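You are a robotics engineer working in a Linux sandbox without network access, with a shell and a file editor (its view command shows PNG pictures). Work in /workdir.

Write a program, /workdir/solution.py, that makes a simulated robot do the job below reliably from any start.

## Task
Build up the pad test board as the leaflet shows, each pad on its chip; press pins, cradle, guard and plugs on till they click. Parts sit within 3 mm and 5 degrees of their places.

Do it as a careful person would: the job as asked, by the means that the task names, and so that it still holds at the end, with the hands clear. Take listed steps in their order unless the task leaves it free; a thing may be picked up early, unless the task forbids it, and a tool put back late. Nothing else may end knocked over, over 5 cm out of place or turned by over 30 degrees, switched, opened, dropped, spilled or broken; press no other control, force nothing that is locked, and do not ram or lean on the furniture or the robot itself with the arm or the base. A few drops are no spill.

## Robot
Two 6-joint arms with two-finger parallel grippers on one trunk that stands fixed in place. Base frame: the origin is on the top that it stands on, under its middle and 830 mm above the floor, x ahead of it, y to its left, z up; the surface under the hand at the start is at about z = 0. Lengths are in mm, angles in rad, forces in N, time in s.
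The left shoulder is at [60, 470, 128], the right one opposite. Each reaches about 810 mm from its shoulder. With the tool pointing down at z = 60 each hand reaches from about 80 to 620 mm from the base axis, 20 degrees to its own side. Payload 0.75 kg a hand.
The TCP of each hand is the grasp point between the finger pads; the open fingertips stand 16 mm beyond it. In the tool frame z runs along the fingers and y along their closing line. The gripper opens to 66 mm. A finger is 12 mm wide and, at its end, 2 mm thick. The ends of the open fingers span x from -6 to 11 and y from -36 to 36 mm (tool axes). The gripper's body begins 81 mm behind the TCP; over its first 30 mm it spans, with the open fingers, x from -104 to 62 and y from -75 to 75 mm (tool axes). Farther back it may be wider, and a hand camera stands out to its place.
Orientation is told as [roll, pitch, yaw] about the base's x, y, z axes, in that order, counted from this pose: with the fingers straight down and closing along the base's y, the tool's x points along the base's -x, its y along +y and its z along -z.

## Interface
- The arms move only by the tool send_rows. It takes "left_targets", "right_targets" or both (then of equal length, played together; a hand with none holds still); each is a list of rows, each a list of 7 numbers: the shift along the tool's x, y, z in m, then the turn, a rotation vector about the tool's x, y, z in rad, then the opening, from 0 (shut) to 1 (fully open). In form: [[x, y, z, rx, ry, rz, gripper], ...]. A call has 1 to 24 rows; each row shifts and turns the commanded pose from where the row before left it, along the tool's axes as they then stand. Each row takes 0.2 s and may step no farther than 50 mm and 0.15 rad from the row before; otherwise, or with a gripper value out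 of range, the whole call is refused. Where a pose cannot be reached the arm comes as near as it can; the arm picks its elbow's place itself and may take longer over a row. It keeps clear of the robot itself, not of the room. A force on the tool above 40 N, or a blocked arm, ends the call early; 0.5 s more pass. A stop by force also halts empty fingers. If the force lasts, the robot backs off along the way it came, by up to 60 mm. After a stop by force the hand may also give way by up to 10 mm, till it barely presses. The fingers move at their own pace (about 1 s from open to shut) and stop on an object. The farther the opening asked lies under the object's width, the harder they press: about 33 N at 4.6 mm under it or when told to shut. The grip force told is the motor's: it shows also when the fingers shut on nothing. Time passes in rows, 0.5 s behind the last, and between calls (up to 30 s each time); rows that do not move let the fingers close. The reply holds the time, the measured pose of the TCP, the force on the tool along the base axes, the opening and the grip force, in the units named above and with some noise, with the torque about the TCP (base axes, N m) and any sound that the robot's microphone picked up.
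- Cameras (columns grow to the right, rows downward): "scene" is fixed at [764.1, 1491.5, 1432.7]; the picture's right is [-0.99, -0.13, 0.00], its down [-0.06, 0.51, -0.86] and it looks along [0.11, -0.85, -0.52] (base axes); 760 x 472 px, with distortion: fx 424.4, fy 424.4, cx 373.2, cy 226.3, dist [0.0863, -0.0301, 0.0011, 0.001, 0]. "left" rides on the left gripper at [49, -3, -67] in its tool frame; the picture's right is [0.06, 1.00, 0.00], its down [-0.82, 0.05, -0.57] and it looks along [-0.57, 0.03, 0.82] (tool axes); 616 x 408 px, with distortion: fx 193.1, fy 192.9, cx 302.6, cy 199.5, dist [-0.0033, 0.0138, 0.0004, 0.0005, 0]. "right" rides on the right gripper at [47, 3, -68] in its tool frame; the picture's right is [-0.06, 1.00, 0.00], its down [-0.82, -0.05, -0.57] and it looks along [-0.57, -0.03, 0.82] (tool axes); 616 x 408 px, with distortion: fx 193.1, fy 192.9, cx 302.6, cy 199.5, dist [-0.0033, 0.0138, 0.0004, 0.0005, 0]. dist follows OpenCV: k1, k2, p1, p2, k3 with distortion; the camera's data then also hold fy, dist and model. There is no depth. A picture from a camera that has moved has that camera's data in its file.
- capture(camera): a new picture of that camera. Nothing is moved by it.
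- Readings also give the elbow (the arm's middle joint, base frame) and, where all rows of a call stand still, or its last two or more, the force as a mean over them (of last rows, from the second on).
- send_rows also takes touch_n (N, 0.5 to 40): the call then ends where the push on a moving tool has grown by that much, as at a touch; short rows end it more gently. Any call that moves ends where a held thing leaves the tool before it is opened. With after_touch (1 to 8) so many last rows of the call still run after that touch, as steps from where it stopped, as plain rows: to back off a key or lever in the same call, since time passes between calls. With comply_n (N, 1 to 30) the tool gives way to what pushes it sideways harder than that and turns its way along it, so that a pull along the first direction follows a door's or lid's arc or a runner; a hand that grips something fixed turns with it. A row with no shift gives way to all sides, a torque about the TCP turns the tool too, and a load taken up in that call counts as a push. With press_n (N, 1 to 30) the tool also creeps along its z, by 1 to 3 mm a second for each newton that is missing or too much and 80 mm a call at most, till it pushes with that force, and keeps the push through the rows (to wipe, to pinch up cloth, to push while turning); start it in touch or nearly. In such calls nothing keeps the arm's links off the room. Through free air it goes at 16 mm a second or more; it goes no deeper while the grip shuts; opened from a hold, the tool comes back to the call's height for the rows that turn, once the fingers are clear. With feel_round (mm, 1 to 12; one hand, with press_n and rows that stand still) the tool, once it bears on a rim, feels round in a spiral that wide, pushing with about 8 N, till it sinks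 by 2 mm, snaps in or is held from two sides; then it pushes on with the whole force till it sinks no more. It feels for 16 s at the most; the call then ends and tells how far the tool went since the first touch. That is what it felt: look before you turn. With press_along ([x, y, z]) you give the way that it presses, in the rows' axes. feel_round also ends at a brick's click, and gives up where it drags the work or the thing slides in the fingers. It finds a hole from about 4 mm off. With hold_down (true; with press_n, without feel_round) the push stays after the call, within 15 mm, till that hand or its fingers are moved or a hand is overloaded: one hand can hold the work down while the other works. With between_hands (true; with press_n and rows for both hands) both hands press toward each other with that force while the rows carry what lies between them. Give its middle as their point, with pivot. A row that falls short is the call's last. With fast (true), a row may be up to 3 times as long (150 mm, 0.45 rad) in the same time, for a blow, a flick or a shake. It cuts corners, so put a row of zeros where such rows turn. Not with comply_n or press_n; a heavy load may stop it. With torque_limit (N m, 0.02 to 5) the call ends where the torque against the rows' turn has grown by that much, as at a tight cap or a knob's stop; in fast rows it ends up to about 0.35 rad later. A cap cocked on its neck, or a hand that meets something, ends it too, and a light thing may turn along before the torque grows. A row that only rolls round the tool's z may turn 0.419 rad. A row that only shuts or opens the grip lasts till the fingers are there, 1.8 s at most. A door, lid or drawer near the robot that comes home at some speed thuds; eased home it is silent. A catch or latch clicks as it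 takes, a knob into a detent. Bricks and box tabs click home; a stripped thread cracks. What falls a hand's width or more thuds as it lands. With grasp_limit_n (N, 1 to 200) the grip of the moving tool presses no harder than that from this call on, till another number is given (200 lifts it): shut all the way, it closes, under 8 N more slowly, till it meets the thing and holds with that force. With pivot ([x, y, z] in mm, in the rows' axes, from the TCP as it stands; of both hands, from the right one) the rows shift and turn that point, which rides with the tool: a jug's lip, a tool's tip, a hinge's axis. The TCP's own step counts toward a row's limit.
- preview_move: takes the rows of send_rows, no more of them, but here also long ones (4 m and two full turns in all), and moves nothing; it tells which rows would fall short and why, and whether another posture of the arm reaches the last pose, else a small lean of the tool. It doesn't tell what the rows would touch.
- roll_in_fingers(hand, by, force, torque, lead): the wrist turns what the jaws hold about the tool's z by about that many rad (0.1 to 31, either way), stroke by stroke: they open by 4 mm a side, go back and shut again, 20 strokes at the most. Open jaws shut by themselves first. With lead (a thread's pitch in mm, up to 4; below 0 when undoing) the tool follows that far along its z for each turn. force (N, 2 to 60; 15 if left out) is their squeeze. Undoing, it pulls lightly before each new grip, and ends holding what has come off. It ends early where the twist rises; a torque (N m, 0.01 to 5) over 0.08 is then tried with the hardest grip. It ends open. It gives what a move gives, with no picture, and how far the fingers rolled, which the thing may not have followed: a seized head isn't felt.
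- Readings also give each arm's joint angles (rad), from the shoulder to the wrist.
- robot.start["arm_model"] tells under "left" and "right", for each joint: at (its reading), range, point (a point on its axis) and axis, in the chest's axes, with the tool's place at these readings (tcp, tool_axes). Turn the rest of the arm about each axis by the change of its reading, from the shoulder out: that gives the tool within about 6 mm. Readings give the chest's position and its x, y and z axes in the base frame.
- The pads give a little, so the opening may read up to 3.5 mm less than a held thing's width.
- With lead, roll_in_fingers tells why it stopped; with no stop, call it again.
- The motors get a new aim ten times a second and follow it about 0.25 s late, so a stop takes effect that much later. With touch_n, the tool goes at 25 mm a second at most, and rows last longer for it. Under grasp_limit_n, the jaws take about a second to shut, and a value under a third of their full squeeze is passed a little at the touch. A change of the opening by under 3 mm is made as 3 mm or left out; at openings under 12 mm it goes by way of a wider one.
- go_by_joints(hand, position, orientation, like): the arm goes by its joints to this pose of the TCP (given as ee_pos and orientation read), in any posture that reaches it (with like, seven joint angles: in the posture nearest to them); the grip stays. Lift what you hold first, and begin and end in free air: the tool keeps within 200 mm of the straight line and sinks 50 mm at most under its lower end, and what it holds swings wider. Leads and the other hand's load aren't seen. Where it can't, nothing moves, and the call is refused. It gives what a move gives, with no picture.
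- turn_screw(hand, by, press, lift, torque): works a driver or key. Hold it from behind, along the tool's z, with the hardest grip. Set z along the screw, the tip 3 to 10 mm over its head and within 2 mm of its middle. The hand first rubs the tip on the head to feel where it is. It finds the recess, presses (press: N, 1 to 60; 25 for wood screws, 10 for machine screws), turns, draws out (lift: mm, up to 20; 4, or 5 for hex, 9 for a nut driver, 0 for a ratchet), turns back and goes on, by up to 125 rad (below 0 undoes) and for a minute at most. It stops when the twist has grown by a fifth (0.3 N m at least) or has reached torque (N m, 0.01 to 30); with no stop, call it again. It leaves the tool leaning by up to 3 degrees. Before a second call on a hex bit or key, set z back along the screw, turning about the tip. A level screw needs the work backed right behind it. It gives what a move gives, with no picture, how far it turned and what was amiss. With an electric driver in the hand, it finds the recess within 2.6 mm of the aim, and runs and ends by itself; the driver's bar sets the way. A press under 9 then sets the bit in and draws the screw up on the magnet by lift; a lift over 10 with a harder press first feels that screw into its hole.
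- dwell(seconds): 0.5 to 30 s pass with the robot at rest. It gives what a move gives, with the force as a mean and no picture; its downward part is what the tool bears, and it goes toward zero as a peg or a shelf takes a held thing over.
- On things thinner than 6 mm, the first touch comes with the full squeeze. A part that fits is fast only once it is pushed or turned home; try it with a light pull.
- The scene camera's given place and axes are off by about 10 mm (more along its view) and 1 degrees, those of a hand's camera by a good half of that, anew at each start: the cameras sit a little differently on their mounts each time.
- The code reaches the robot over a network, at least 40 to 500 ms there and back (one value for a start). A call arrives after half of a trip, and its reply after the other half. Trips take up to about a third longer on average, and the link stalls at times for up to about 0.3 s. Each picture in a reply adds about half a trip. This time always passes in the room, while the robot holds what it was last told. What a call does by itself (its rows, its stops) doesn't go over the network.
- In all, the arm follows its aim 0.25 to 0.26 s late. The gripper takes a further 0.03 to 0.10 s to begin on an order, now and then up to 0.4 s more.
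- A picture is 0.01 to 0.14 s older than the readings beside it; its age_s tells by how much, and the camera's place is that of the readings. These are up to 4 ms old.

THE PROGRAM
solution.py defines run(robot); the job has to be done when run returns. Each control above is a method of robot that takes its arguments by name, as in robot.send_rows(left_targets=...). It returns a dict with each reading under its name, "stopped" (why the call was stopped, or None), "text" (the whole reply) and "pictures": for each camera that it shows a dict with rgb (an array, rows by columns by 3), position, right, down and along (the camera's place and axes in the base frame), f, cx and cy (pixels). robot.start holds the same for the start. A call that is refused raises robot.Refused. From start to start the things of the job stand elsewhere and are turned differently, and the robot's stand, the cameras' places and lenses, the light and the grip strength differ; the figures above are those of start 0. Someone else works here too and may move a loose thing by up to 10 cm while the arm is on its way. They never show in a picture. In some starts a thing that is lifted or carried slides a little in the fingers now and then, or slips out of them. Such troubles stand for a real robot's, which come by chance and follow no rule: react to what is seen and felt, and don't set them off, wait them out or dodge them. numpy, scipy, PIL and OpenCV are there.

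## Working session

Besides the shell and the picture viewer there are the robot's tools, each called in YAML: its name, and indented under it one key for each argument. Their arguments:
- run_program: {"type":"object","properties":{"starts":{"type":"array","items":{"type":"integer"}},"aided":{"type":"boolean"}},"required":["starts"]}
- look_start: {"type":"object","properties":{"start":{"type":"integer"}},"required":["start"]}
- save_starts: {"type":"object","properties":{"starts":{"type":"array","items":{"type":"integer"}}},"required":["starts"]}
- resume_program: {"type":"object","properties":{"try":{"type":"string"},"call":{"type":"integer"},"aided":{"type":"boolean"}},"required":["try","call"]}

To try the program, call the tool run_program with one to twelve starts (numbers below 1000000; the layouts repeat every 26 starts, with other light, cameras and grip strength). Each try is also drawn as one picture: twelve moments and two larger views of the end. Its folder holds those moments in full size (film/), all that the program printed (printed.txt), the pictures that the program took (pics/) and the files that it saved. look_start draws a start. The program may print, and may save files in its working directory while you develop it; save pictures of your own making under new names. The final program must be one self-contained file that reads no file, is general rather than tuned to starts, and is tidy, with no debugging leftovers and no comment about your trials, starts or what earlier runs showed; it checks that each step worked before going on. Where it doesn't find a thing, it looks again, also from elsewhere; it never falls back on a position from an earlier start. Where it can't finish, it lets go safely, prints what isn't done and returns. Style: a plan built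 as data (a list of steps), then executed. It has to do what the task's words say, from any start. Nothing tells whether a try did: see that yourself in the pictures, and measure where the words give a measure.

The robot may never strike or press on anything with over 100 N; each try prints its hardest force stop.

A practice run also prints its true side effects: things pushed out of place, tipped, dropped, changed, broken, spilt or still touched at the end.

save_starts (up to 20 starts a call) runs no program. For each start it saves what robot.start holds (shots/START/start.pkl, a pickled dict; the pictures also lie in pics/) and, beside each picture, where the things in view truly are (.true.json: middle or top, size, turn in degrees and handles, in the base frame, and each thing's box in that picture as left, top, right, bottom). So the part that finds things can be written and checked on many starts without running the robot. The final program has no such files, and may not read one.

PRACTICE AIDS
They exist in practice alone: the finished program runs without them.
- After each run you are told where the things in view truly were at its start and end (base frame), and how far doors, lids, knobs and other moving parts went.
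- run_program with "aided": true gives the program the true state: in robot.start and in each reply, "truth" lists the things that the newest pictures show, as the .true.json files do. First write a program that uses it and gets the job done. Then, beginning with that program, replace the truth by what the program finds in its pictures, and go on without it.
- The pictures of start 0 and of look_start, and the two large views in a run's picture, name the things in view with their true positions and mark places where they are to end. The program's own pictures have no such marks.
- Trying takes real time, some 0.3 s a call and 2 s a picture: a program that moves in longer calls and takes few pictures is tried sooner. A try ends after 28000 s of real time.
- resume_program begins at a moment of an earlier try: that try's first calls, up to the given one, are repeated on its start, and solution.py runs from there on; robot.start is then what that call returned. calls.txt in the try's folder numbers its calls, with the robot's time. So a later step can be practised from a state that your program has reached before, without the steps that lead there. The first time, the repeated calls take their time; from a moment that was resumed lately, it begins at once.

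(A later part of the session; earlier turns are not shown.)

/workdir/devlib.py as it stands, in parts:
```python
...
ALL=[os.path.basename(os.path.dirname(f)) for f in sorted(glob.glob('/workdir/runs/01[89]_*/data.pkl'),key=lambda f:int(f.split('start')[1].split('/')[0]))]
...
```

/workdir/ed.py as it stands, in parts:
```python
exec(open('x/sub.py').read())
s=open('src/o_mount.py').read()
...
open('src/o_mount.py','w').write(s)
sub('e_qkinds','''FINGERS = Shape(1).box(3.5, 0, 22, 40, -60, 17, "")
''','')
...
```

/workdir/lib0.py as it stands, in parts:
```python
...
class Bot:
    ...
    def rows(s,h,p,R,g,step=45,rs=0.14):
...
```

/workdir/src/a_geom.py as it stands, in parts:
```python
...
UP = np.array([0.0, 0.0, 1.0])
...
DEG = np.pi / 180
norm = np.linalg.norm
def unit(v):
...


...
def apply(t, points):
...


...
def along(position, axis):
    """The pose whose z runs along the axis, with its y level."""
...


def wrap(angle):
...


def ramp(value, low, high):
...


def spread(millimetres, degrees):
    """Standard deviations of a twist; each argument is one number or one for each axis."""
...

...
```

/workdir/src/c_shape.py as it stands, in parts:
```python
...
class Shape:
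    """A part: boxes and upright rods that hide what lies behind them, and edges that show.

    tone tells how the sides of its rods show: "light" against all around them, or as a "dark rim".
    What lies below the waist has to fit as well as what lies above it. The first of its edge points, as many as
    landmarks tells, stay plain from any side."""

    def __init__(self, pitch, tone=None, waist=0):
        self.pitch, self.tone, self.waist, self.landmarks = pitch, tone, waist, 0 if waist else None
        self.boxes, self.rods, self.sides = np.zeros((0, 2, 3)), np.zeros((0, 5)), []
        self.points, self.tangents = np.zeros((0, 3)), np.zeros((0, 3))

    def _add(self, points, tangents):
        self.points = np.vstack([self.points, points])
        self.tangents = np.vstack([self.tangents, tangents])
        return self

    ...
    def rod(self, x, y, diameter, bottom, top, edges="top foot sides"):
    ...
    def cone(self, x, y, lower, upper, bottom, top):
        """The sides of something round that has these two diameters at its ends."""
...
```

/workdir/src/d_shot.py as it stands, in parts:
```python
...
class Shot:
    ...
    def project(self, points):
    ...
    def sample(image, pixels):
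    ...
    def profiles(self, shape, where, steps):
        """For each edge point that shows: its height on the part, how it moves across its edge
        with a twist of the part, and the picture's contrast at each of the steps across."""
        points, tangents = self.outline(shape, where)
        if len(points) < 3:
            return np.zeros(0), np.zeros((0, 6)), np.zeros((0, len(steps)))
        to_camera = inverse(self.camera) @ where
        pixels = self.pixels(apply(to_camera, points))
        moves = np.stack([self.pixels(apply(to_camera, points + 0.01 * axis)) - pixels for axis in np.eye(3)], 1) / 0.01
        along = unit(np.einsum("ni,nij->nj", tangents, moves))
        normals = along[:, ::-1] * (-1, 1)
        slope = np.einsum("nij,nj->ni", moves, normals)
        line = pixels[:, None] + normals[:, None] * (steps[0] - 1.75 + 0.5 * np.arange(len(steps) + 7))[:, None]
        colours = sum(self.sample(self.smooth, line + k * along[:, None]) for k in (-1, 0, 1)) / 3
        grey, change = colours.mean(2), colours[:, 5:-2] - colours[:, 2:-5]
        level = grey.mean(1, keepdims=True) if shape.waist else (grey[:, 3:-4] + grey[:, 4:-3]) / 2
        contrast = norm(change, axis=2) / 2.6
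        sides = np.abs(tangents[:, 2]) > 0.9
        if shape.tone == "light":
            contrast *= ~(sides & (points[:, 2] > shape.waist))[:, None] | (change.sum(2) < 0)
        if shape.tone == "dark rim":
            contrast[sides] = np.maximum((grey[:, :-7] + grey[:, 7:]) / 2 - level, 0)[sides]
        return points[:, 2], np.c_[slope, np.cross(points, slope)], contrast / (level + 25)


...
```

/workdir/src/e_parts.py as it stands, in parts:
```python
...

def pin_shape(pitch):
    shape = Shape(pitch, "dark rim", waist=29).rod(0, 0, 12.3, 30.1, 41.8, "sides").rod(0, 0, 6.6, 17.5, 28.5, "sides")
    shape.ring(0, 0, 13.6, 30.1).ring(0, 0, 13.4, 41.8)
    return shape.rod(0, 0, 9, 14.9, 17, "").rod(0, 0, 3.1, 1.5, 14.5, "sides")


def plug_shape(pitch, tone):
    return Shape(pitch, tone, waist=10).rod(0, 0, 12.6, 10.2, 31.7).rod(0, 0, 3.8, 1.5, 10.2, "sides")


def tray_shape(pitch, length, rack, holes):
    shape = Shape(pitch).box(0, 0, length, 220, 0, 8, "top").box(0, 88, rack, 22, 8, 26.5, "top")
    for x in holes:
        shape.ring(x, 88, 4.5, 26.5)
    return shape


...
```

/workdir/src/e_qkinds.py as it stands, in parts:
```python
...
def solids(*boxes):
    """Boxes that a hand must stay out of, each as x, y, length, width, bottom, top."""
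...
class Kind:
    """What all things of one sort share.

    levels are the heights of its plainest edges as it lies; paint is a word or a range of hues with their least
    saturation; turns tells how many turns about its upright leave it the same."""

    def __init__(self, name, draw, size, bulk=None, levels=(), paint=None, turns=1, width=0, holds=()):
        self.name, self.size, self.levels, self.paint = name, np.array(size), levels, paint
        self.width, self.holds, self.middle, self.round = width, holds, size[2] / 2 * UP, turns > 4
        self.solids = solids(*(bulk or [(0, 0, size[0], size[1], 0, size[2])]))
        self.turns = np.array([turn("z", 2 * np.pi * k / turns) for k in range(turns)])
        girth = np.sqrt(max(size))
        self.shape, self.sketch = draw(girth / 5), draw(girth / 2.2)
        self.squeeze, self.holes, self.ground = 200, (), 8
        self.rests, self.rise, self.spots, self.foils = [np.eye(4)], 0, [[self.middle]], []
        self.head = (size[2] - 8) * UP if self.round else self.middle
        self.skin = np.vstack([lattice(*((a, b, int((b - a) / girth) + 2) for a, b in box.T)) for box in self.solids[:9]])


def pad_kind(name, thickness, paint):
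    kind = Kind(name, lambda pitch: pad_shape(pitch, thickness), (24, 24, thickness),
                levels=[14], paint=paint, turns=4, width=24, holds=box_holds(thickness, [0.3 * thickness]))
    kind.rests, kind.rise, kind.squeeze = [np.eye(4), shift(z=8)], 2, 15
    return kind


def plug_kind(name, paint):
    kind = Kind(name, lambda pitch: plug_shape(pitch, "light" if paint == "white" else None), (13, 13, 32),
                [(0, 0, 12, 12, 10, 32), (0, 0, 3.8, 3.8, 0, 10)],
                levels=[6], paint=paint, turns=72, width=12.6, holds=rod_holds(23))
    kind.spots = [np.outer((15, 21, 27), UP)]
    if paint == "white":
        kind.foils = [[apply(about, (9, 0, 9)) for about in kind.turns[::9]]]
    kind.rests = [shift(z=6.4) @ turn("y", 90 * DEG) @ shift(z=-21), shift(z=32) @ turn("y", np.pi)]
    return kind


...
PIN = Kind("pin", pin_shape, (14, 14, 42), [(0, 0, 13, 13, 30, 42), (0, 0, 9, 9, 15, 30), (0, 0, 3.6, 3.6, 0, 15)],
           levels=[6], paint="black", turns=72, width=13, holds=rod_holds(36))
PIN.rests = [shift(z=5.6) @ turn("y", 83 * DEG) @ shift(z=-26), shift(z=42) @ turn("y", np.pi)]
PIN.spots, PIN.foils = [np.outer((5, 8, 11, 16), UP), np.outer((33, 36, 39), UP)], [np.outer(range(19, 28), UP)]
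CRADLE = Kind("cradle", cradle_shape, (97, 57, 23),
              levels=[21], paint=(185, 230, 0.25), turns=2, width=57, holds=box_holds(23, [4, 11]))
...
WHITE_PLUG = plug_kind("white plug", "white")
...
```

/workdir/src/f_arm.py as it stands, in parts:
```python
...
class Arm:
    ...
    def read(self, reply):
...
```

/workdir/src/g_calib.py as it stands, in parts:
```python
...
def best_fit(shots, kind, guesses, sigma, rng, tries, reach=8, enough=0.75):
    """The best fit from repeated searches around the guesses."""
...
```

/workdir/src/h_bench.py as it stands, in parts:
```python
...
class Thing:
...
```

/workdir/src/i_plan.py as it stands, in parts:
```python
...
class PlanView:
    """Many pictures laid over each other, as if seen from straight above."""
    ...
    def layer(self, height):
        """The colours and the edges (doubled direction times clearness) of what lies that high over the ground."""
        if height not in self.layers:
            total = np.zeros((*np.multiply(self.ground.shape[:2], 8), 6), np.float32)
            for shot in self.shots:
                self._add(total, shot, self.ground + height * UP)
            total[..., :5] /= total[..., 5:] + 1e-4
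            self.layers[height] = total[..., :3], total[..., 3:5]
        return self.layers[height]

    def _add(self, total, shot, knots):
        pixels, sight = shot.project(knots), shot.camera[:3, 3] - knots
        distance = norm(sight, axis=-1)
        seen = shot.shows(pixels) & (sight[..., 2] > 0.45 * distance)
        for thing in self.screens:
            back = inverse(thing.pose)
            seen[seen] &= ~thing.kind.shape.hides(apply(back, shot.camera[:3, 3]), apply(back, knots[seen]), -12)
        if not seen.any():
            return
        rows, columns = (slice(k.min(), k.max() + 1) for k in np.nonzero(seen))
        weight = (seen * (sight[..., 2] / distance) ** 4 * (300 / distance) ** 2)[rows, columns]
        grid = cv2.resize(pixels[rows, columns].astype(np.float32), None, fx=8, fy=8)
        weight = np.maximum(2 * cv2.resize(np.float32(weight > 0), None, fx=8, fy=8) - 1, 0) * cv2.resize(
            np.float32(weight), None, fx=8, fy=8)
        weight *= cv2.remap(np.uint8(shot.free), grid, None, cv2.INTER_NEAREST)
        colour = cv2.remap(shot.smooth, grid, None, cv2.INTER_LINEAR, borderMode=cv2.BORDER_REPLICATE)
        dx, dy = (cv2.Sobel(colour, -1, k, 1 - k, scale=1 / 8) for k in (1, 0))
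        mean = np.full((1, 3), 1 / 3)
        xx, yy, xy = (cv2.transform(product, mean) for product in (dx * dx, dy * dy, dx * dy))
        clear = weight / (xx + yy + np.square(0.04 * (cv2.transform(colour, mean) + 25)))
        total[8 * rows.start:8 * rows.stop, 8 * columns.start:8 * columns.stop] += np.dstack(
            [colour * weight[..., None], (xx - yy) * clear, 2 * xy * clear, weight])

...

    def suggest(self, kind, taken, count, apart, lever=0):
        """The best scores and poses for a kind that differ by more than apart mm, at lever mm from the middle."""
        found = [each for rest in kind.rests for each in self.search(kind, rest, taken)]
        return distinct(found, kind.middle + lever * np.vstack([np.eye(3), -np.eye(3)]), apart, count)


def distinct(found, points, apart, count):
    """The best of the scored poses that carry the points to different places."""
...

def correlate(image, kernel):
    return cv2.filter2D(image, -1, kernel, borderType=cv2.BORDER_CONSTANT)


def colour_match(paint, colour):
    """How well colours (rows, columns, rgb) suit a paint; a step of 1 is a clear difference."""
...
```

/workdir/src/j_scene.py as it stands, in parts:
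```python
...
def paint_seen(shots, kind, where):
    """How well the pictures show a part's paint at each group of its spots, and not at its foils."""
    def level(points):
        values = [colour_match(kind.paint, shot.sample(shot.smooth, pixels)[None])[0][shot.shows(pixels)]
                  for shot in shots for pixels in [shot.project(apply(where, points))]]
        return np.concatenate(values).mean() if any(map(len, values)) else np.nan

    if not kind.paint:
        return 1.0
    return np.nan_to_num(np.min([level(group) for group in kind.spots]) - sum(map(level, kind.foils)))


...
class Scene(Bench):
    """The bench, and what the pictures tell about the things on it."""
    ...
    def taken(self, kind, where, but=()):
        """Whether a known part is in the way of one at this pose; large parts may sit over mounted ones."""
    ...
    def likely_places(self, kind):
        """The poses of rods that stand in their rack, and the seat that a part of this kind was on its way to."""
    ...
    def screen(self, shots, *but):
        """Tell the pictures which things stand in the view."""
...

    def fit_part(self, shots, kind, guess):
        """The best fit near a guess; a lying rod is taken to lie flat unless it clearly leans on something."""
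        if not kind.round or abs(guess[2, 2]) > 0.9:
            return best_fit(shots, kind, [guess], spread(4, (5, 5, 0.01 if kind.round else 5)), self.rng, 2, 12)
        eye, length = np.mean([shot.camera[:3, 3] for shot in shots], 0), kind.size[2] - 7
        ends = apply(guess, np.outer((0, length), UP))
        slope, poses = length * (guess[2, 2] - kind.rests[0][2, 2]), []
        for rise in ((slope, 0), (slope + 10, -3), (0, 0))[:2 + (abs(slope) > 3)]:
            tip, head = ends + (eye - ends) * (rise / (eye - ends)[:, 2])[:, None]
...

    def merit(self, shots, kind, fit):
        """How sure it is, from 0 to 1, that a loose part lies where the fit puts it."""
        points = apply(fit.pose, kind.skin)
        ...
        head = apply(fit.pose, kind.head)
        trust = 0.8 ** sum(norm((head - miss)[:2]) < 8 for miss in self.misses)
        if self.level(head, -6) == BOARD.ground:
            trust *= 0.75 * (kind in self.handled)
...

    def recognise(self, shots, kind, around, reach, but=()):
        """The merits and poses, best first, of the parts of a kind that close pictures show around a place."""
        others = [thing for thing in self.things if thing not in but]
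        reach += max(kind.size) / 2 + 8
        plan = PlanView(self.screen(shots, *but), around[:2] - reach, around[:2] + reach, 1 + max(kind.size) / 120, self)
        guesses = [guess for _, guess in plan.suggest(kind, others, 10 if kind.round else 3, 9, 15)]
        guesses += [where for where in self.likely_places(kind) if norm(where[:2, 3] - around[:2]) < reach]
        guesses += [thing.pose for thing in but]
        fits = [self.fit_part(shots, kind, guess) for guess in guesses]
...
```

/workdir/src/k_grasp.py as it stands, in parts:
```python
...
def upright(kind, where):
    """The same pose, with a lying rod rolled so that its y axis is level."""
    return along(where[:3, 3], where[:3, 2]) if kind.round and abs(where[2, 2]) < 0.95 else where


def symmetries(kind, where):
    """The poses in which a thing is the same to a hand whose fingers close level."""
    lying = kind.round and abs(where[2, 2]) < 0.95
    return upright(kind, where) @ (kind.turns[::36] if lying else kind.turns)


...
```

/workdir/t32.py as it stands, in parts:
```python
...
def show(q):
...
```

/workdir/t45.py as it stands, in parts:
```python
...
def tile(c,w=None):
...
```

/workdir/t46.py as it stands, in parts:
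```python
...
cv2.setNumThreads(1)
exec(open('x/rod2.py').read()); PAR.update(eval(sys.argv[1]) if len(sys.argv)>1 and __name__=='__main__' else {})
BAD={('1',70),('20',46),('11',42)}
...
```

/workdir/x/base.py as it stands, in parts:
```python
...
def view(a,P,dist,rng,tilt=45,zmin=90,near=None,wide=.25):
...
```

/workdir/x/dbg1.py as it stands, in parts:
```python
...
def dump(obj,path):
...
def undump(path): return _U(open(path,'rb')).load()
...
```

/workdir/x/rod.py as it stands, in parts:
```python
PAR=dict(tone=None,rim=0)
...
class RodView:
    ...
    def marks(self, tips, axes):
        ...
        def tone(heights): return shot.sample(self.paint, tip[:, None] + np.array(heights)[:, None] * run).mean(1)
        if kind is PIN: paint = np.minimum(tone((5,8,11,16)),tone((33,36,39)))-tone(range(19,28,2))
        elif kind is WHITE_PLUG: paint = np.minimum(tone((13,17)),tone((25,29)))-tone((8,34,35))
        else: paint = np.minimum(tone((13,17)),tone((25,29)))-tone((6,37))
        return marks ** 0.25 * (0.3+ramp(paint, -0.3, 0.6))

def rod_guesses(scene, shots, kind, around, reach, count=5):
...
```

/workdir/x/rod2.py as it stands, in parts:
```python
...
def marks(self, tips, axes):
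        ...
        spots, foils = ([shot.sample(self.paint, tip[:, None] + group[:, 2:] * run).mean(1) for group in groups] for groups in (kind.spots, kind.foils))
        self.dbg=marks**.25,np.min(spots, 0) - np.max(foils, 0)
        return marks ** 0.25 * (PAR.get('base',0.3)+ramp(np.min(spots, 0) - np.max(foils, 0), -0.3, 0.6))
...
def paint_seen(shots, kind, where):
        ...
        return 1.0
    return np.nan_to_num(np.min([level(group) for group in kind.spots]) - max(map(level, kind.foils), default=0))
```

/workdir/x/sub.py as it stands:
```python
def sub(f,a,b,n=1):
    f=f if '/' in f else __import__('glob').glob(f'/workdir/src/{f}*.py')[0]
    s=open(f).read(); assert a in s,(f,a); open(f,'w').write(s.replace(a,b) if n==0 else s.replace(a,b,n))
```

```bash
cd /workdir && python - <<'EOF'
s=open('x/rod2.py').read()
s=s.replace("""        self.dbg=marks**.25,""","""        if kind is PIN:
            edges = shot.sample(self.edges, tip[:, None] + np.arange(19, 30, 2)[:, None] * run)
            self.ribs=-(edges * doubled).sum(2).mean(1)
            marks = marks * (np.maximum(self.ribs, 0) + PAR.get('rb',0.15)) ** PAR.get('rp',2)
        self.dbg=marks**.25,""")
open('x/rod2.py','w').write(s)
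EOF
time python t46.py; python t47.py "[(14,38),(32,54),(25,48),(21,56),(4,49),(0,69),(42,70),(5,46)]" | sed 's/np.float[0-9]*//g'
```

```text
151 time [0.16 0.96]
   018_start0 69 pin 2 tilt 114 z 14.0 ref 0.74 score 0.74 like 0.53 g 0.37 [ 0.83  0.27 -0.87] 0 0
   019_start1 54 pin 2 tilt 82 z 6.0 ref 0.54 score 0.50 like 0.97 g 0.21 [-0.7   0.42 -3.5 ] 1 -3
   019_start8 58 pin 1 tilt 96 z 9.0 ref 0.58 score 0.64 like 1.00 g 0.42 [ 1.64  0.19 -4.11] 0 -5
   019_start12 52 pin 2 tilt 83 z 6.0 ref 0.56 score 0.59 like 1.00 g 0.42 [-0.23  0.15 -3.64] 0 1
   018_start14 38 pin 2 tilt 82 z 14.0 ref 0.50 score 0.47 like 0.83 g 0.29 [-7.12 -2.42 -8.11] 15 3
   018_start21 56 pin 2 tilt 82 z 14.0 ref 0.53 score 0.59 like 1.00 g 0.36 [ 0.28 -0.73 -3.24] -16 -4
   018_start42 70 pin 2 tilt 83 z 14.0 ref 0.61 score 0.60 like 0.63 g 0.32 [ 1.08  0.27 -1.58] 1 0
pin 79 true p5/50 [0.55 0.54 0.26 0.72 0.71 0.45] false p50/95/100 [0.31 0.23 0.29 0.47 0.38 0.44 0.64 0.49 0.66] err sd [0.3  0.2  0.69] [ 0.09 -0.03 -0.07] tilt,yaw [0.4 0.2] [1.2 0.9]
red plug 22 true p5/50 [0.54 0.54 0.55 0.63 0.63 0.81] false p50/95/100 [0.34 0.11 0.58 0.54 0.53 0.85 0.58 0.55 0.93] err sd [0.35 0.33 0.37] [ 0.17 -0.14 -0.48] tilt,yaw [ 0.6 -0.2] [1.5 1.1]
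   018_start25 48 orange plug 2 tilt 90 z 14.0 ref 0.66 score 0.46 like 0.85 g 0.49 [  2.93 -10.38 -10.27] 8 97
orange plug 22 true p5/50 [0.54 0.54 0.49 0.69 0.69 0.82] false p50/95/100 [0.3  0.09 0.53 0.44 0.4  0.73 0.48 0.48 1.03] err sd [0.15 0.15 0.72] [ 0.03 -0.04 -0.43] tilt,yaw [-0.   0.1] [1.5 0.8]
   019_start4 49 white plug 2 tilt 90 z 7.0 ref 0.62 score 0.64 like 1.00 g 0.54 [ 0.86 -1.64  2.87] -18 4
   019_start5 46 white plug 2 tilt 90 z 14.0 ref 0.61 score 0.59 like 0.72 g 0.41 [-0.06 -0.01  0.12] 0 0
white plug 18 true p5/50 [0.53 0.53 0.4  0.65 0.65 0.59] false p50/95/100 [0.23 0.14 0.54 0.4  0.4  0.79 0.48 0.48 0.85] err sd [0.1  0.11 0.29] [ 0.02 -0.02 -0.14] tilt,yaw [0.1 0.2] [0.2 0.8]
018_start14 38 82 [202.0, 346.0, 14.0] [197.1  349.54  14.79] [((0.32), 0.48, (0.73), 3, 2, 1), ((0.31), 0.5, (0.77), 1, 1, 0), ((0.31), 0.37, (0.71), 14, -10, -161), ((0.3), 0.49, (0.67), 10, 17, 2), ((0.29), 0.34, (0.8), 17, 1, -162), ((0.29), 0.47, (0.83), 11, 15, 3), ((0.28), 0.32, (0.73), 26, 1, -170), ((0.27), 0.4, (0.31), 11, -18, -179)]
019_start32 54 91 [478.0, -375.0, 7.0] [ 482.15 -369.42    7.73] [((0.31), 0.55, (1.0), 2, -7, 1), ((0.28), 0.31, (0.58), 8, -8, -5), ((0.25), 0.1, (0.42), 33, 0, 132), ((0.24), 0.2, (0.82), 37, 24, 137), ((0.24), 0.12, (0.47), 34, -8, 122), ((0.23), 0.11, (0.58), 23, 2, 139), ((0.23), 0.16, (0.05), 33, -8, -20), ((0.23), 0.1, (0.58), 24, 18, 139)]
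018_start25 48 90 [653.0, 164.0, 14.0] [656.6  162.98  14.65] [((0.6), 0.35, (0.39), 11, 0, 57), ((0.55), 0.39, (0.7), 10, 0, -59), ((0.52), 0.46, (0.85), 9, 0, 75), ((0.52), 0.38, (0.62), 12, 0, 84), ((0.5), 0.36, (1.0), 7, 0, 76), ((0.49), 0.46, (0.85), 15, 8, 97), ((0.49), 0.39, (0.85), 11, 0, 97), ((0.48), 0.33, (0.38), 11, 0, -62)]
018_start21 56 82 [106.0, -242.0, 14.0] [ 109.02 -241.     14.77] [((0.53), 0.55, (1.0), 1, -2, -1), ((0.5), 0.55, (0.79), 3, -4, 5), ((0.49), 0.38, (0.48), 7, 1, 5), ((0.4), 0.4, (0.55), 7, -19, 3), ((0.36), 0.59, (1.0), 3, -16, -4), ((0.32), 0.34, (0.5), 21, 29, 169), ((0.32), 0.27, (1.0), 23, 15, -171), ((0.32), 0.54, (1.0), 2, -2, -4)]
019_start4 49 90 [680.0, 427.0, 7.0] [681.82 426.74   7.26] [((1.05), 0.63, (1.0), 1, 1, 0), ((0.65), 0.27, (1.0), 3, 12, -15), ((0.65), 0.29, (1.0), 13, 5, -177), ((0.62), 0.35, (1.0), 3, 10, -17), ((0.59), 0.46, (1.0), 23, 0, -7), ((0.56), 0.34, (1.0), 23, 2, -7), ((0.55), 0.3, (1.0), 24, 7, -6), ((0.54), 0.64, (1.0), 3, -18, 4)]
018_start0 69 114 [702.0, -262.0, 14.0] [ 707.08 -259.75   16.65] [((0.37), 0.74, (0.53), 1, 0, 0), ((0.31), 0.53, (0.66), 17, -47, -157), ((0.31), 0.7, (0.54), 5, -1, -1), ((0.28), 0.52, (0.63), 13, -47, -154), ((0.25), 0.64, (0.5), 12, -8, -9), ((0.23), 0.56, (0.66), 10, -52, -151), ((0.23), 0.42, (0.17), 12, -48, 179), ((0.22), 0.33, (0.0), 17, -31, 79)]
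018_start42 70 83 [633.0, -259.0, 14.0] [ 632.36 -255.5    15.34] [((0.36), 0.46, (0.34), 6, -7, 1), ((0.32), 0.6, (0.63), 2, 1, 0), ((0.3), 0.6, (0.61), 0, 0, 0), ((0.2), 0.37, (0.2), 24, 25, 165), ((0.19), 0.6, (0.63), 2, 0, 0), ((0.19), 0.33, (0.76), 15, 26, 18), ((0.19), 0.45, (0.56), 15, 0, 9), ((0.19), 0.5, (0.23), 25, 30, 178)]
019_start5 46 90 [588.0, 351.0, 14.0] [587.14 352.74  14.4 ] [((0.83), 0.59, (0.72), 0, 0, 0), ((0.43), 0.29, (1.0), 11, -1, 25), ((0.42), 0.22, (0.38), 8, 0, 16), ((0.41), 0.17, (0.57), 13, 0, 11), ((0.41), 0.59, (0.72), 0, 0, 0), ((0.4), 0.56, (0.73), 0, 0, 0), ((0.39), 0.3, (0.76), 10, -1, 21), ((0.38), 0.17, (0.0), 14, 0, -21)]
real	1m15.305s
user	2m28.618s
sys	0m0.949s
```

View /workdir/v/a.png

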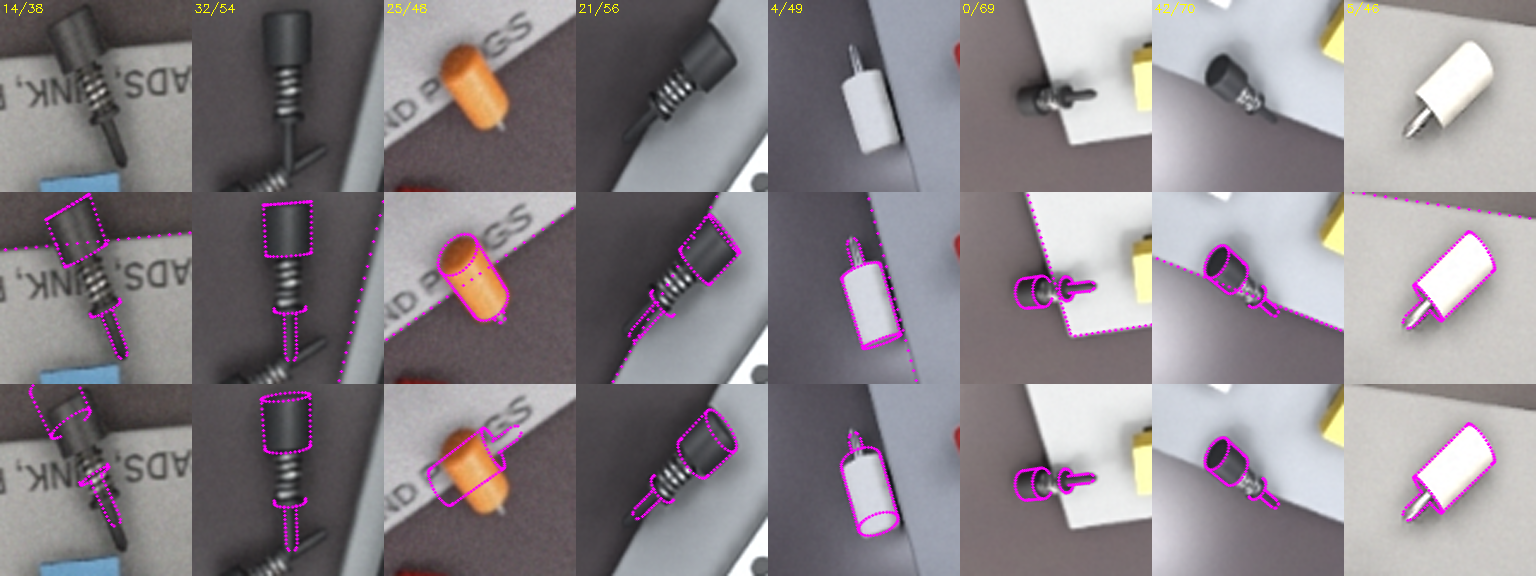

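```bash
cd /workdir && cat p8.py && cat > x/e1.py <<'EOF'
exec(open('x/sub.py').read())
sub('c_shape','''    tone tells how the sides of its rods show: "light" against all around them, or as a "dark rim".
    What lies below the waist has to fit as well as what lies above it. The first of its edge points, as many as
    landmarks tells, stay plain from any side."""

    def __init__(self, pitch, tone=None, waist=0):
        self.pitch, self.tone, self.waist, self.landmarks = pitch, tone, waist, 0 if waist else None''','''    What lies below the waist has to fit as well as what lies above it, which may be lighter than all around it.
    The first of its edge points, as many as landmarks tells, stay plain from any side."""

    def __init__(self, pitch, waist=0, light=False):
        self.pitch, self.waist, self.light, self.landmarks = pitch, waist, light, 0 if waist else None''')
sub('d_shot','''        sides = np.abs(tangents[:, 2]) > 0.9
        if shape.tone == "light":
            contrast *= ~(sides & (points[:, 2] > shape.waist))[:, None] | (change.sum(2) < 0)
        if shape.tone == "dark rim":
            contrast[sides] = np.maximum((grey[:, :-7] + grey[:, 7:]) / 2 - level, 0)[sides]
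''','''        if shape.light:
            contrast *= ~((np.abs(tangents[:, 2]) > 0.9) & (points[:, 2] > shape.waist))[:, None] | (change.sum(2) < 0)
''')
s=open('src/e_parts.py').read(); a=s.index('def pin_shape'); b=s.index('def tray_shape')
open('src/e_parts.py','w').write(s[:a]+'''def pin_shape(pitch):
    shape = Shape(0.55 * pitch, 29).cone(0, 0, 1.5, 3.6, 0, 1.8).rod(0, 0, 3.6, 1.8, 15, "sides")
    return shape.rod(0, 0, 9.6, 15.4, 16.9, "foot sides").rod(0, 0, 7, 17, 30, "").rod(0, 0, 13, 30.2, 42)


def plug_shape(pitch, light):
    shape = Shape(0.55 * pitch, 10, light).cone(0, 0, 1.5, 3.8, 0, 1.8).rod(0, 0, 3.8, 1.8, 10, "sides")
    return shape.rod(0, 0, 13, 10.2, 32)


'''+s[b:])
sub('e_qkinds','''plug_shape(pitch, "light" if paint == "white" else None), (13, 13, 32),
                [(0, 0, 12, 12, 10, 32), (0, 0, 3.8, 3.8, 0, 10)],''','''plug_shape(pitch, paint == "white"), (13, 13, 32),
                [(0, 0, 12.6, 12.6, 10, 32), (0, 0, 3.8, 3.8, 0, 10)],''')
sub('e_qkinds','''    kind.spots = [np.outer((15, 21, 27), UP)]
    if paint == "white":
        kind.foils = [[apply(about, (9, 0, 9)) for about in kind.turns[::9]]]
''','''    kind.spots, kind.flanks = on_axis((13, 17), (25, 29)), [(2, 4, 6, 8), (12, 18, 24, 30)]
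    kind.foils = on_axis((8, 34, 35)) if paint == "white" else on_axis((1, 3), (39, 41))
''')
sub('e_qkinds','''PIN.spots, PIN.foils = [np.outer((5, 8, 11, 16), UP), np.outer((33, 36, 39), UP)], [np.outer(range(19, 28), UP)]
''','''PIN.spots, PIN.foils = on_axis((5, 8, 11, 16), (33, 36, 39)), on_axis(range(19, 28))
PIN.flanks = [(3, 8, 12, 16), (31, 34, 38, 41)]
''')
sub('e_qkinds','''def pad_kind(''','''def on_axis(*groups):
    return [np.outer(heights, UP) for heights in groups]


def pad_kind(''')
sub('e_qkinds','''    saturation; turns tells how many turns about its upright leave it the same."""''','''    saturation, which shows at its spots and not at its foils; turns tells how many turns about its upright leave it
    the same; flanks are the heights at which the sides of a rod show well."""''')
sub('e_qkinds','''self.squeeze, self.holes, self.ground = 200, (), 8''','''self.squeeze, self.holes, self.ground, self.flanks = 200, (), 8, ()''')
sub('j_scene','''- sum(map(level, kind.foils)))''','''- max(map(level, kind.foils), default=0))''')
s=open('src/j_scene.py').read(); a=s.index('    def fit_part'); b=s.index('    def merit')
open('src/j_scene.py','w').write(s[:a]+'''    def fit_part(self, shots, kind, guess):
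        if is_lying(kind, guess):
            return best_fit(shots, kind, [guess], spread(1.4, (4, 0.7 + 3.3 * leans(kind, guess), 0.01)), self.rng, 2, 4)
        return best_fit(shots, kind, [guess], spread(4, (5, 5, 0.01 if kind.round else 5)), self.rng, 2, 12)

'''+s[b:])
sub('j_scene','''        trust = 0.8 ** sum(norm((head - miss)[:2]) < 8 for miss in self.misses)
''','''        trust = 0.8 ** sum(norm((head - miss)[:2]) < 8 for miss in self.misses) * 0.9 ** leans(kind, fit.pose)
''')
sub('j_scene','''        reach += max(kind.size) / 2 + 8
        plan = PlanView(self.screen(shots, *but), around[:2] - reach, around[:2] + reach, 1 + max(kind.size) / 120, self)
        guesses = [guess for _, guess in plan.suggest(kind, others, 10 if kind.round else 3, 9, 15)]
        guesses += [where for where in self.likely_places(kind) if norm(where[:2, 3] - around[:2]) < reach]
''','''        half = reach + max(kind.size) / 2 + 8
        plan = PlanView(self.screen(shots, *but), around[:2] - half, around[:2] + half, 1 + max(kind.size) / 120, self)
        found = plan.suggest(kind, others, 3 - kind.round, 9, 15, kind.rests[kind.round:])
        if kind.round:
            lying = [each for each in lying_rods(self, shots, kind, around, reach + 14) if not self.taken(kind, each[1], but)]
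            found += distinct(lying, [np.zeros(3), kind.head], 5, 7)
        guesses = [where for _, where in found]
        guesses += [where for where in self.likely_places(kind) if norm(where[:2, 3] - around[:2]) < half]
''')
sub('i_plan','''    def suggest(self, kind, taken, count, apart, lever=0):''','''    def suggest(self, kind, taken, count, apart, lever=0, rests=()):''')
sub('i_plan','''for rest in kind.rests for each''','''for rest in rests or kind.rests for each''')
sub('k_grasp','''if kind.round and abs(where[2, 2]) < 0.95 else where''','''if is_lying(kind, where) else where''')
sub('k_grasp','''    lying = kind.round and abs(where[2, 2]) < 0.95
    return upright(kind, where) @ (kind.turns[::36] if lying else kind.turns)''','''    return upright(kind, where) @ (kind.turns[::36] if is_lying(kind, where) else kind.turns)''')
open('src/i_rods.py','w').write('''

# ---------------------------------------------------------------- lying rods

def is_lying(kind, where):
    return kind.round and abs(where[2, 2]) < 0.92


def leans(kind, where):
    return is_lying(kind, where) and abs(where[2, 2] - kind.rests[0][2, 2]) > 0.06


def radii(kind, heights):
    """A rod's radius at each of these heights."""
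    low, high = kind.solids[:, 0], kind.solids[:, 1]
    heights = np.array(heights)[:, None]
    return ((heights >= low[:, 2]) * (heights <= high[:, 2]) * high[:, 0]).max(1)


def settled(bench, kind, ways):
    """The tips and axes of rods that have sunk onto the ground, be it level or stepped.

    Each way holds x and y of the rod's centre of weight, its heading, and by how much the ground may lie higher
    and farther along the rod than it is thought to."""
    heights, balance = np.r_[0:kind.size[2]:3, kind.size[2]], 0.63 * kind.size[2]
    places, level = ways[:, :3] * (1, 1, 0), np.c_[np.cos(ways[:, 2]), np.sin(ways[:, 2]), 0 * ways[:, 2]]
    floor = bench.level(places[:, None] + level[:, None] * (heights - balance + ways[:, 4:])[..., None])
    floor, slopes = floor + radii(kind, heights), np.arange(-0.6, 0.45, 0.04)
    rises = np.array([(floor - (heights - balance) * slope).max(1) for slope in slopes])
    slope = slopes[rises.argmin(0), None]
    axes = level * np.sqrt(1 - slope ** 2) + slope * UP
    return places + np.outer(rises.min(0) + ways[:, 3], UP) - balance * axes, axes


class RodView:
    """A picture, made ready for trying very many poses of a rod that lies around a place."""

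    def __init__(self, shot, kind, around):
        self.shot, self.kind, self.scale = shot, kind, shot.focal[0] / norm(shot.camera[:3, 3] - around)
        edges = edge_field(shot.smooth, 0.03) * shot.free[..., None]
        self.edges = cv2.GaussianBlur(np.float32(edges), (0, 0), 0.4 + 0.4 * self.scale)
        self.paint = colour_match(kind.paint, shot.smooth)

    def marks(self, tips, axes):
        """How well each rod's flanks, its paint and, of a pin, the coils of its spring show."""
        def lengthwise(heights, aside):
            pixels = tip + np.array(heights)[:, None] * run + self.scale * aside * normal
            return (shot.sample(self.edges, pixels) * doubled).sum(2).mean(1)

        kind, shot = self.kind, self.shot
        tip, top = (shot.project(tips + height * axes)[:, None] for height in (0, kind.size[2]))
        run = (top - tip) / kind.size[2]
        normal = unit(run[..., ::-1] * (-1, 1))
        doubled = np.stack([normal[..., 0] ** 2 - normal[..., 1] ** 2, 2 * normal.prod(2)], -1)
        edges = [np.maximum(lengthwise(heights, side * radii(kind, heights)[:, None]), 0) + 0.1
                 for heights in kind.flanks for side in (-1, 1)]
        if kind is PIN:
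            edges += 2 * [np.maximum(-lengthwise(range(19, 30, 2), 0), 0) + 0.15]
        spots, foils = ([shot.sample(self.paint, tip + group[:, 2:] * run).mean(1) for group in groups]
                        for groups in (kind.spots, kind.foils))
        return np.prod(edges, 0) ** 0.25 * (0.3 + ramp(np.min(spots, 0) - np.max(foils, 0), -0.3, 0.6))


def lying_rods(bench, shots, kind, around, reach):
    """The scores and poses of the rods that would best explain the pictures within reach of a place."""
    views, rng = [RodView(shot, kind, around) for shot in shots], bench.rng
    bounds = np.array((reach, reach, np.pi, 1.5, 5))
    ways = rng.uniform(-bounds, bounds, (int(min(24000, 3000 + 10 * reach ** 2)), 5)) + (*around[:2], 0, 0.3, 0)
    for share in (1, 0.4, 0):
        tips, axes = settled(bench, kind, ways)
        scores = sum(view.marks(tips, axes) for view in views)
        order = np.argsort(-scores)[:2000]
        cells = np.floor(np.c_[ways[order, :3], axes[order, 2]] / (5, 5, 0.4, 0.12))
        best = order[np.sort(np.unique(cells, axis=0, return_index=True)[1])[:100]]
        ways = np.tile(ways[best], (40, 1))
        ways[len(best):] += rng.normal(size=ways[len(best):].shape) * share * (1.5, 1.5, 0.1, 1, 2)
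        ways[:, 3:] = np.clip(ways[:, 3:], (-3, -6), (3, 6))
    return [(scores[k], along(tips[k], axes[k])) for k in best[:50]]
''')
sub('i_plan','''        dx, dy = (cv2.Sobel(colour, -1, k, 1 - k, scale=1 / 8) for k in (1, 0))
        mean = np.full((1, 3), 1 / 3)
        xx, yy, xy = (cv2.transform(product, mean) for product in (dx * dx, dy * dy, dx * dy))
        clear = weight / (xx + yy + np.square(0.04 * (cv2.transform(colour, mean) + 25)))
        total[8 * rows.start:8 * rows.stop, 8 * columns.start:8 * columns.stop] += np.dstack(
            [colour * weight[..., None], (xx - yy) * clear, 2 * xy * clear, weight])''','''        total[8 * rows.start:8 * rows.stop, 8 * columns.start:8 * columns.stop] += weight[..., None] * np.dstack(
            [colour, edge_field(colour, 0.04), np.ones_like(weight)])''')
sub('i_plan','''def correlate(''','''def edge_field(colour, faint):
    """For each pixel the doubled direction across its edge times its clearness, which is a half at a faint one."""
    dx, dy = (cv2.Sobel(colour, -1, k, 1 - k, scale=1 / 8) for k in (1, 0))
    xx, yy, xy, grey = (cv2.transform(each, np.full((1, 3), 1 / 3)) for each in (dx * dx, dy * dy, dx * dy, colour))
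    return np.dstack([xx - yy, 2 * xy]) / (xx + yy + np.square(faint * (grey + 25)))[..., None]


def correlate(''')
sub('i_plan','''the edges (doubled direction times clearness) of what''','''the edges of what''')
EOF
python x/e1.py && cat > t49.py <<'EOF'
from devlib import *
from multiprocessing import Pool
import sys
cv2.setNumThreads(1)
BAD={('1',70),('20',46),('11',42)}
def cases(r):
    for c in undump(f'v/pairs_{r}.pkl'):
        if (r.split('start')[1],c['i']) in BAD: continue
        sc=Scene.__new__(Scene); sc.things=[Thing(k,w) for k,w in c['things']]; sc.rng=np.random.default_rng(0); sc.arms=[]; sc.mounted=[]; sc.misses=[]; sc.handled={}; sc.screen(c['S']); yield sc,c
def one(r):
    out=[]; rng=np.random.default_rng(1)
    for sc,c in cases(r):
        k,S,ref=c['k'],c['S'],c['pose']; mid=apply(ref,k.middle)
        t0=time.time(); G=sc.recognise(S,k,mid+rng.uniform(-10,10,3)*(1,1,0),10); t1=time.time()-t0
        res=[dict(m=m,pose=w,err=apply(w,k.head)-apply(ref,k.head),dt=(np.arccos(w[2,2].clip(-1,1))-np.arccos(ref[2,2]))/DEG,dy=wrap(np.arctan2(*w[1::-1,2])-np.arctan2(*ref[1::-1,2]))/DEG) for m,w in G]
        k2=PIN if k is not PIN else WHITE_PLUG
        out.append(dict(r=r,i=c['i'],k=k.name,t=c['t'],ref=c['score'],res=res,n=len(S),time=t1,k2=k2.name,other=sc.recognise(S,k2,mid,10)[0][0]))
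    return out
if __name__=='__main__':
    R=sum(Pool(2).map(one,ALL,1),[]); pickle.dump(R,open('v/rod3.pkl','wb')); print(len(R),'time',np.mean([c['time'] for c in R],0))
    for name in('pin','red plug','orange plug','white plug'):
        M=[];F=[];E=[];DT=[]
        for c in R:
            if c['k']!=name: continue
            b=c['res'][0]
            if norm(b['err'][:2])>2.5 or abs(b['err'][2])>5 or abs(b['dt'])>8 or abs(b['dy'])>8 or b['m']<.45: print('  ',c['r'],c['i'],name,c['n'],'tilt',c['t']['tilt'],'z',c['t']['centre'][2],f"ref {c['ref']:.2f} merit {b['m']:.2f}",b['err'],round(b['dt']),round(b['dy']))
            else: M.append(b['m']); E.append(b['err']); DT.append((b['dt'],b['dy']))
            F+=[x['m'] for x in c['res'] if norm(x['err'])>9 or abs(x['dy'])>30]
        print(name,len(M),'true p5/25/50',np.percentile(M,[5,25,50],0),'false p50/95/100',np.percentile(F,[50,95,100],0),'err sd',np.std(E,0),np.mean(E,0),'tilt,yaw',np.mean(DT,0).round(1),np.std(DT,0).round(1))
    for n in('pin','white plug'): print('absent',n,sorted([(round(float(c['other']),2),c['r'][9:],c['i']) for c in R if c['k2']==n])[-6:])
EOF
time python t49.py
```

```text
# dataset of rod candidates (comb shots of full runs + close views of the 018/019 data)
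from devlib import *
from multiprocessing import Pool
import re
cv2.setNumThreads(1)
def stock_shots(run,sc):
    txt=open(f'runs/{run}/printed.txt').read(); a=int(re.search(r'== \[2\].* call (\d+)',txt)[1]); m=re.search(r'== \[3\].* call (\d+)',txt); b=int(m[1]) if m else 9999
    caps=[int(l.split()[0]) for l in open(f'runs/{run}/calls.txt') if l.split()[-1]=='capture']
    P=[f for f in run_pics(run) if int(os.path.basename(f).split('_')[0])>0]; assert len(P)==len(caps),(len(P),len(caps))
    return [pic_shot(sc,f) for c,f in zip(caps,P) if a<c<=b]
def layout(n): return [r for r in ALL if int(r.split('start')[1])%26==n%26][0]
ZS=np.arange(-8,50,.6); XS=np.arange(-16,16.1,.8)
def strip(s,w):
    ax=w[:3,2]; c=apply(w,(0,0,20)); side=unit(np.cross(ax,s.camera[:3,3]-c)); X=apply(w,np.outer(ZS,UP))[:,None]+XS[None,:,None]*side
    px=s.project(X); return s.sample(s.smooth,px).astype(np.uint8),s.shows(px),norm(s.camera[:3,3]-c),abs(unit(s.camera[:3,3]-c)@ax)
def cands(sc,S,kind,point,reach,T,off,src):
    out=[]; R=reach+max(kind.size)/2+8
    plan=PlanView(sc.screen(S),point[:2]-R,point[:2]+R,1+max(kind.size)/120,sc)
    G=[g for _,g in plan.suggest(kind,sc.things,10,9,15)]+[w for w in sc.rack_places(kind) if norm(w[:2,3]-point[:2])<R]
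    for g in G:
        f=sc.fit_part(S,kind,g); c=apply(f.pose,kind.middle); t=min(T,key=lambda t:norm(c-off(c)-t['centre']))
        out.append(dict(src=src,kind=kind.name,merit=sc.merit(S,kind,f),paint=paint_seen(S,kind,f.pose),score=f.score,count=f.count,pose=f.pose,err=c-off(c)-t['centre'],t=t,strips=[strip(s,f.pose) for s in S]))
    return out
def comb_run(run):
    n=int(run.split('start')[1]); sc=state(run,'3' if os.path.exists(f'runs/{run}/state_3.pkl') else 'end'); truth=load(layout(n))['truth']
    S=stock_shots(run,sc); sc.calibrate(S,(3,)); out=[]
    big=[t for t in sc.things if t.kind.holds and not t.kind.round]; TC=np.array([t['centre'] for t in truth])
    E=np.array([t.centre-TC[norm(TC-t.centre,axis=1).argmin()] for t in big]); Cs=np.array([t.centre for t in big])
    def off(c): w=1/(norm(Cs-c,axis=1)+40)**3*(norm(E,axis=1)<12); return w@E/w.sum()
    sc.things=[t for t in sc.things if not t.kind.round]
    plans=[PlanView(S,g.centre[:2]-270,g.centre[:2]+270,2,sc) for g in sc.of(SINK_TRAY,FAN_TRAY,BOARD)]
    for kind,name in((PIN,'push pin'),(WHITE_PLUG,'sensor plug')):
        hints=distinct([e for p in plans for e in p.suggest(kind,sc.things,16,20)],[kind.middle],20,16 if kind is PIN else 8)+[(0,w) for w in sc.rack_places(kind)]
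        T=[t for t in truth if t['name']==name]
        print(run,kind.name,'hint rank of truth',[(next((i for i,(_,w) in enumerate(hints) if norm(apply(w,kind.middle)-t['centre'])<22),None),t['tilt'] if 'tilt' in t else 0) for t in T],flush=True)
        for _,w in hints:
            p=apply(w,kind.middle); out+=cands(sc,best_shots(S,p),kind,p,6,T,off,(run,'comb'))
    return out
def close_run(r):
    d,sc=scene(r); out=[]; A=d['shots']
    for name,kind in(('push pin',PIN),('sensor plug',WHITE_PLUG)):
        for i,s in enumerate(A):
            if s.tag==name:
                S=[s]+([A[i+1]] if i+1<len(A) and A[i+1].tag==name+' 2' else []); out+=cands(sc,S,kind,s.at,30,true(d,name),lambda c:0,(r,'close',i))
    return out
def one(r): return comb_run(r) if r.startswith('04') else close_run(r)
if __name__=='__main__':
    R=[os.path.basename(r) for r in sorted(glob.glob('runs/049_*'))]+ALL
    pickle.dump(sum(Pool(2).map(one,R,1),[]),open('v/rods.pkl','wb'))
151 time 1.2766222338013302
   018_start0 69 pin 2 tilt 114 z 14.0 ref 0.74 merit 0.36 [-0.25 -0.05  0.22] 1 1
   019_start1 54 pin 2 tilt 82 z 6.0 ref 0.54 merit 0.41 [ 0.25 -0.15 -3.22] 2 -7
   019_start2 52 pin 2 tilt 83 z 6.0 ref 0.47 merit 0.23 [ 0.12 -0.31  0.25] 0 3
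   018_start14 38 pin 2 tilt 82 z 14.0 ref 0.50 merit 0.37 [-0.07  0.08 -2.52] 1 0
   018_start17 70 pin 2 tilt 83 z 6.0 ref 0.71 merit 0.48 [0.2  0.85 7.77] -15 2
   018_start25 64 pin 2 tilt 64 z 10.0 ref 0.69 merit 0.31 [ 2.07  3.55 -2.48] 9 -1
   019_start32 54 pin 2 tilt 91 z 7.0 ref 0.57 merit 0.38 [-0.35 -0.52  1.75] -7 -7
   018_start42 70 pin 2 tilt 83 z 14.0 ref 0.61 merit 0.38 [ 0.93  0.24 -1.31] -1 0
pin 78 true p5/25/50 [0.52 0.61 0.7 ] false p50/95/100 [0.23 0.38 0.49] err sd [0.14 0.09 0.75] [0.05 0.   0.04] tilt,yaw [0.3 0. ] [1.  0.5]
   019_start9 46 red plug 2 tilt 90 z 14.0 ref 0.58 merit 0.56 [-1.47 -3.04  0.56] -1 0
   019_start12 48 red plug 2 tilt 90 z 6.0 ref 0.50 merit 0.44 [-0.26 -0.1  -0.36] 0 8
   018_start17 40 red plug 2 tilt 90 z 6.0 ref 0.57 merit 0.56 [-3.08  4.54  1.71] 0 4
   018_start19 54 red plug 2 tilt 99 z 9.0 ref 0.70 merit 0.71 [-0.63  0.24 -0.06] -8 1
red plug 18 true p5/25/50 [0.47 0.57 0.63] false p50/95/100 [0.1  0.41 0.43] err sd [0.43 0.38 0.38] [ 0.21 -0.17 -0.59] tilt,yaw [ 0.3 -0.1] [0.8 1.2]
   019_start9 44 orange plug 2 tilt 90 z 6.0 ref 0.64 merit 0.50 [-1.83  1.82 -0.13] -1 -6
   018_start25 48 orange plug 2 tilt 90 z 14.0 ref 0.66 merit 0.41 [-2.01 -7.79 -5.34] 0 88
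orange plug 21 true p5/25/50 [0.5  0.64 0.69] false p50/95/100 [0.07 0.33 0.41] err sd [0.12 0.17 0.77] [ 0.03 -0.07 -0.52] tilt,yaw [0.2 0.1] [1.2 0.9]
   019_start5 46 white plug 2 tilt 90 z 14.0 ref 0.61 merit 0.39 [-0.01  0.01 -0.08] 0 0
   019_start7 64 white plug 2 tilt 90 z 14.0 ref 0.57 merit 0.61 [ 23.24 -18.11   2.18] 0 113
white plug 18 true p5/25/50 [0.51 0.6  0.65] false p50/95/100 [0.13 0.31 0.61] err sd [0.08 0.06 0.23] [ 0.01 -0.03 -0.13] tilt,yaw [0.4 0.2] [0.5 0.8]
absent pin [(0.31, '19', 54), (0.35, '1', 50), (0.35, '21', 50), (0.36, '13', 52), (0.38, '24', 38), (0.43, '4', 40)]
absent white plug [(0.48, '12', 52), (0.5, '42', 54), (0.51, '8', 58), (0.52, '17', 56), (0.53, '32', 70), (0.53, '8', 57)]
real	3m17.307s
user	6m29.382s
sys	0m2.443s
```

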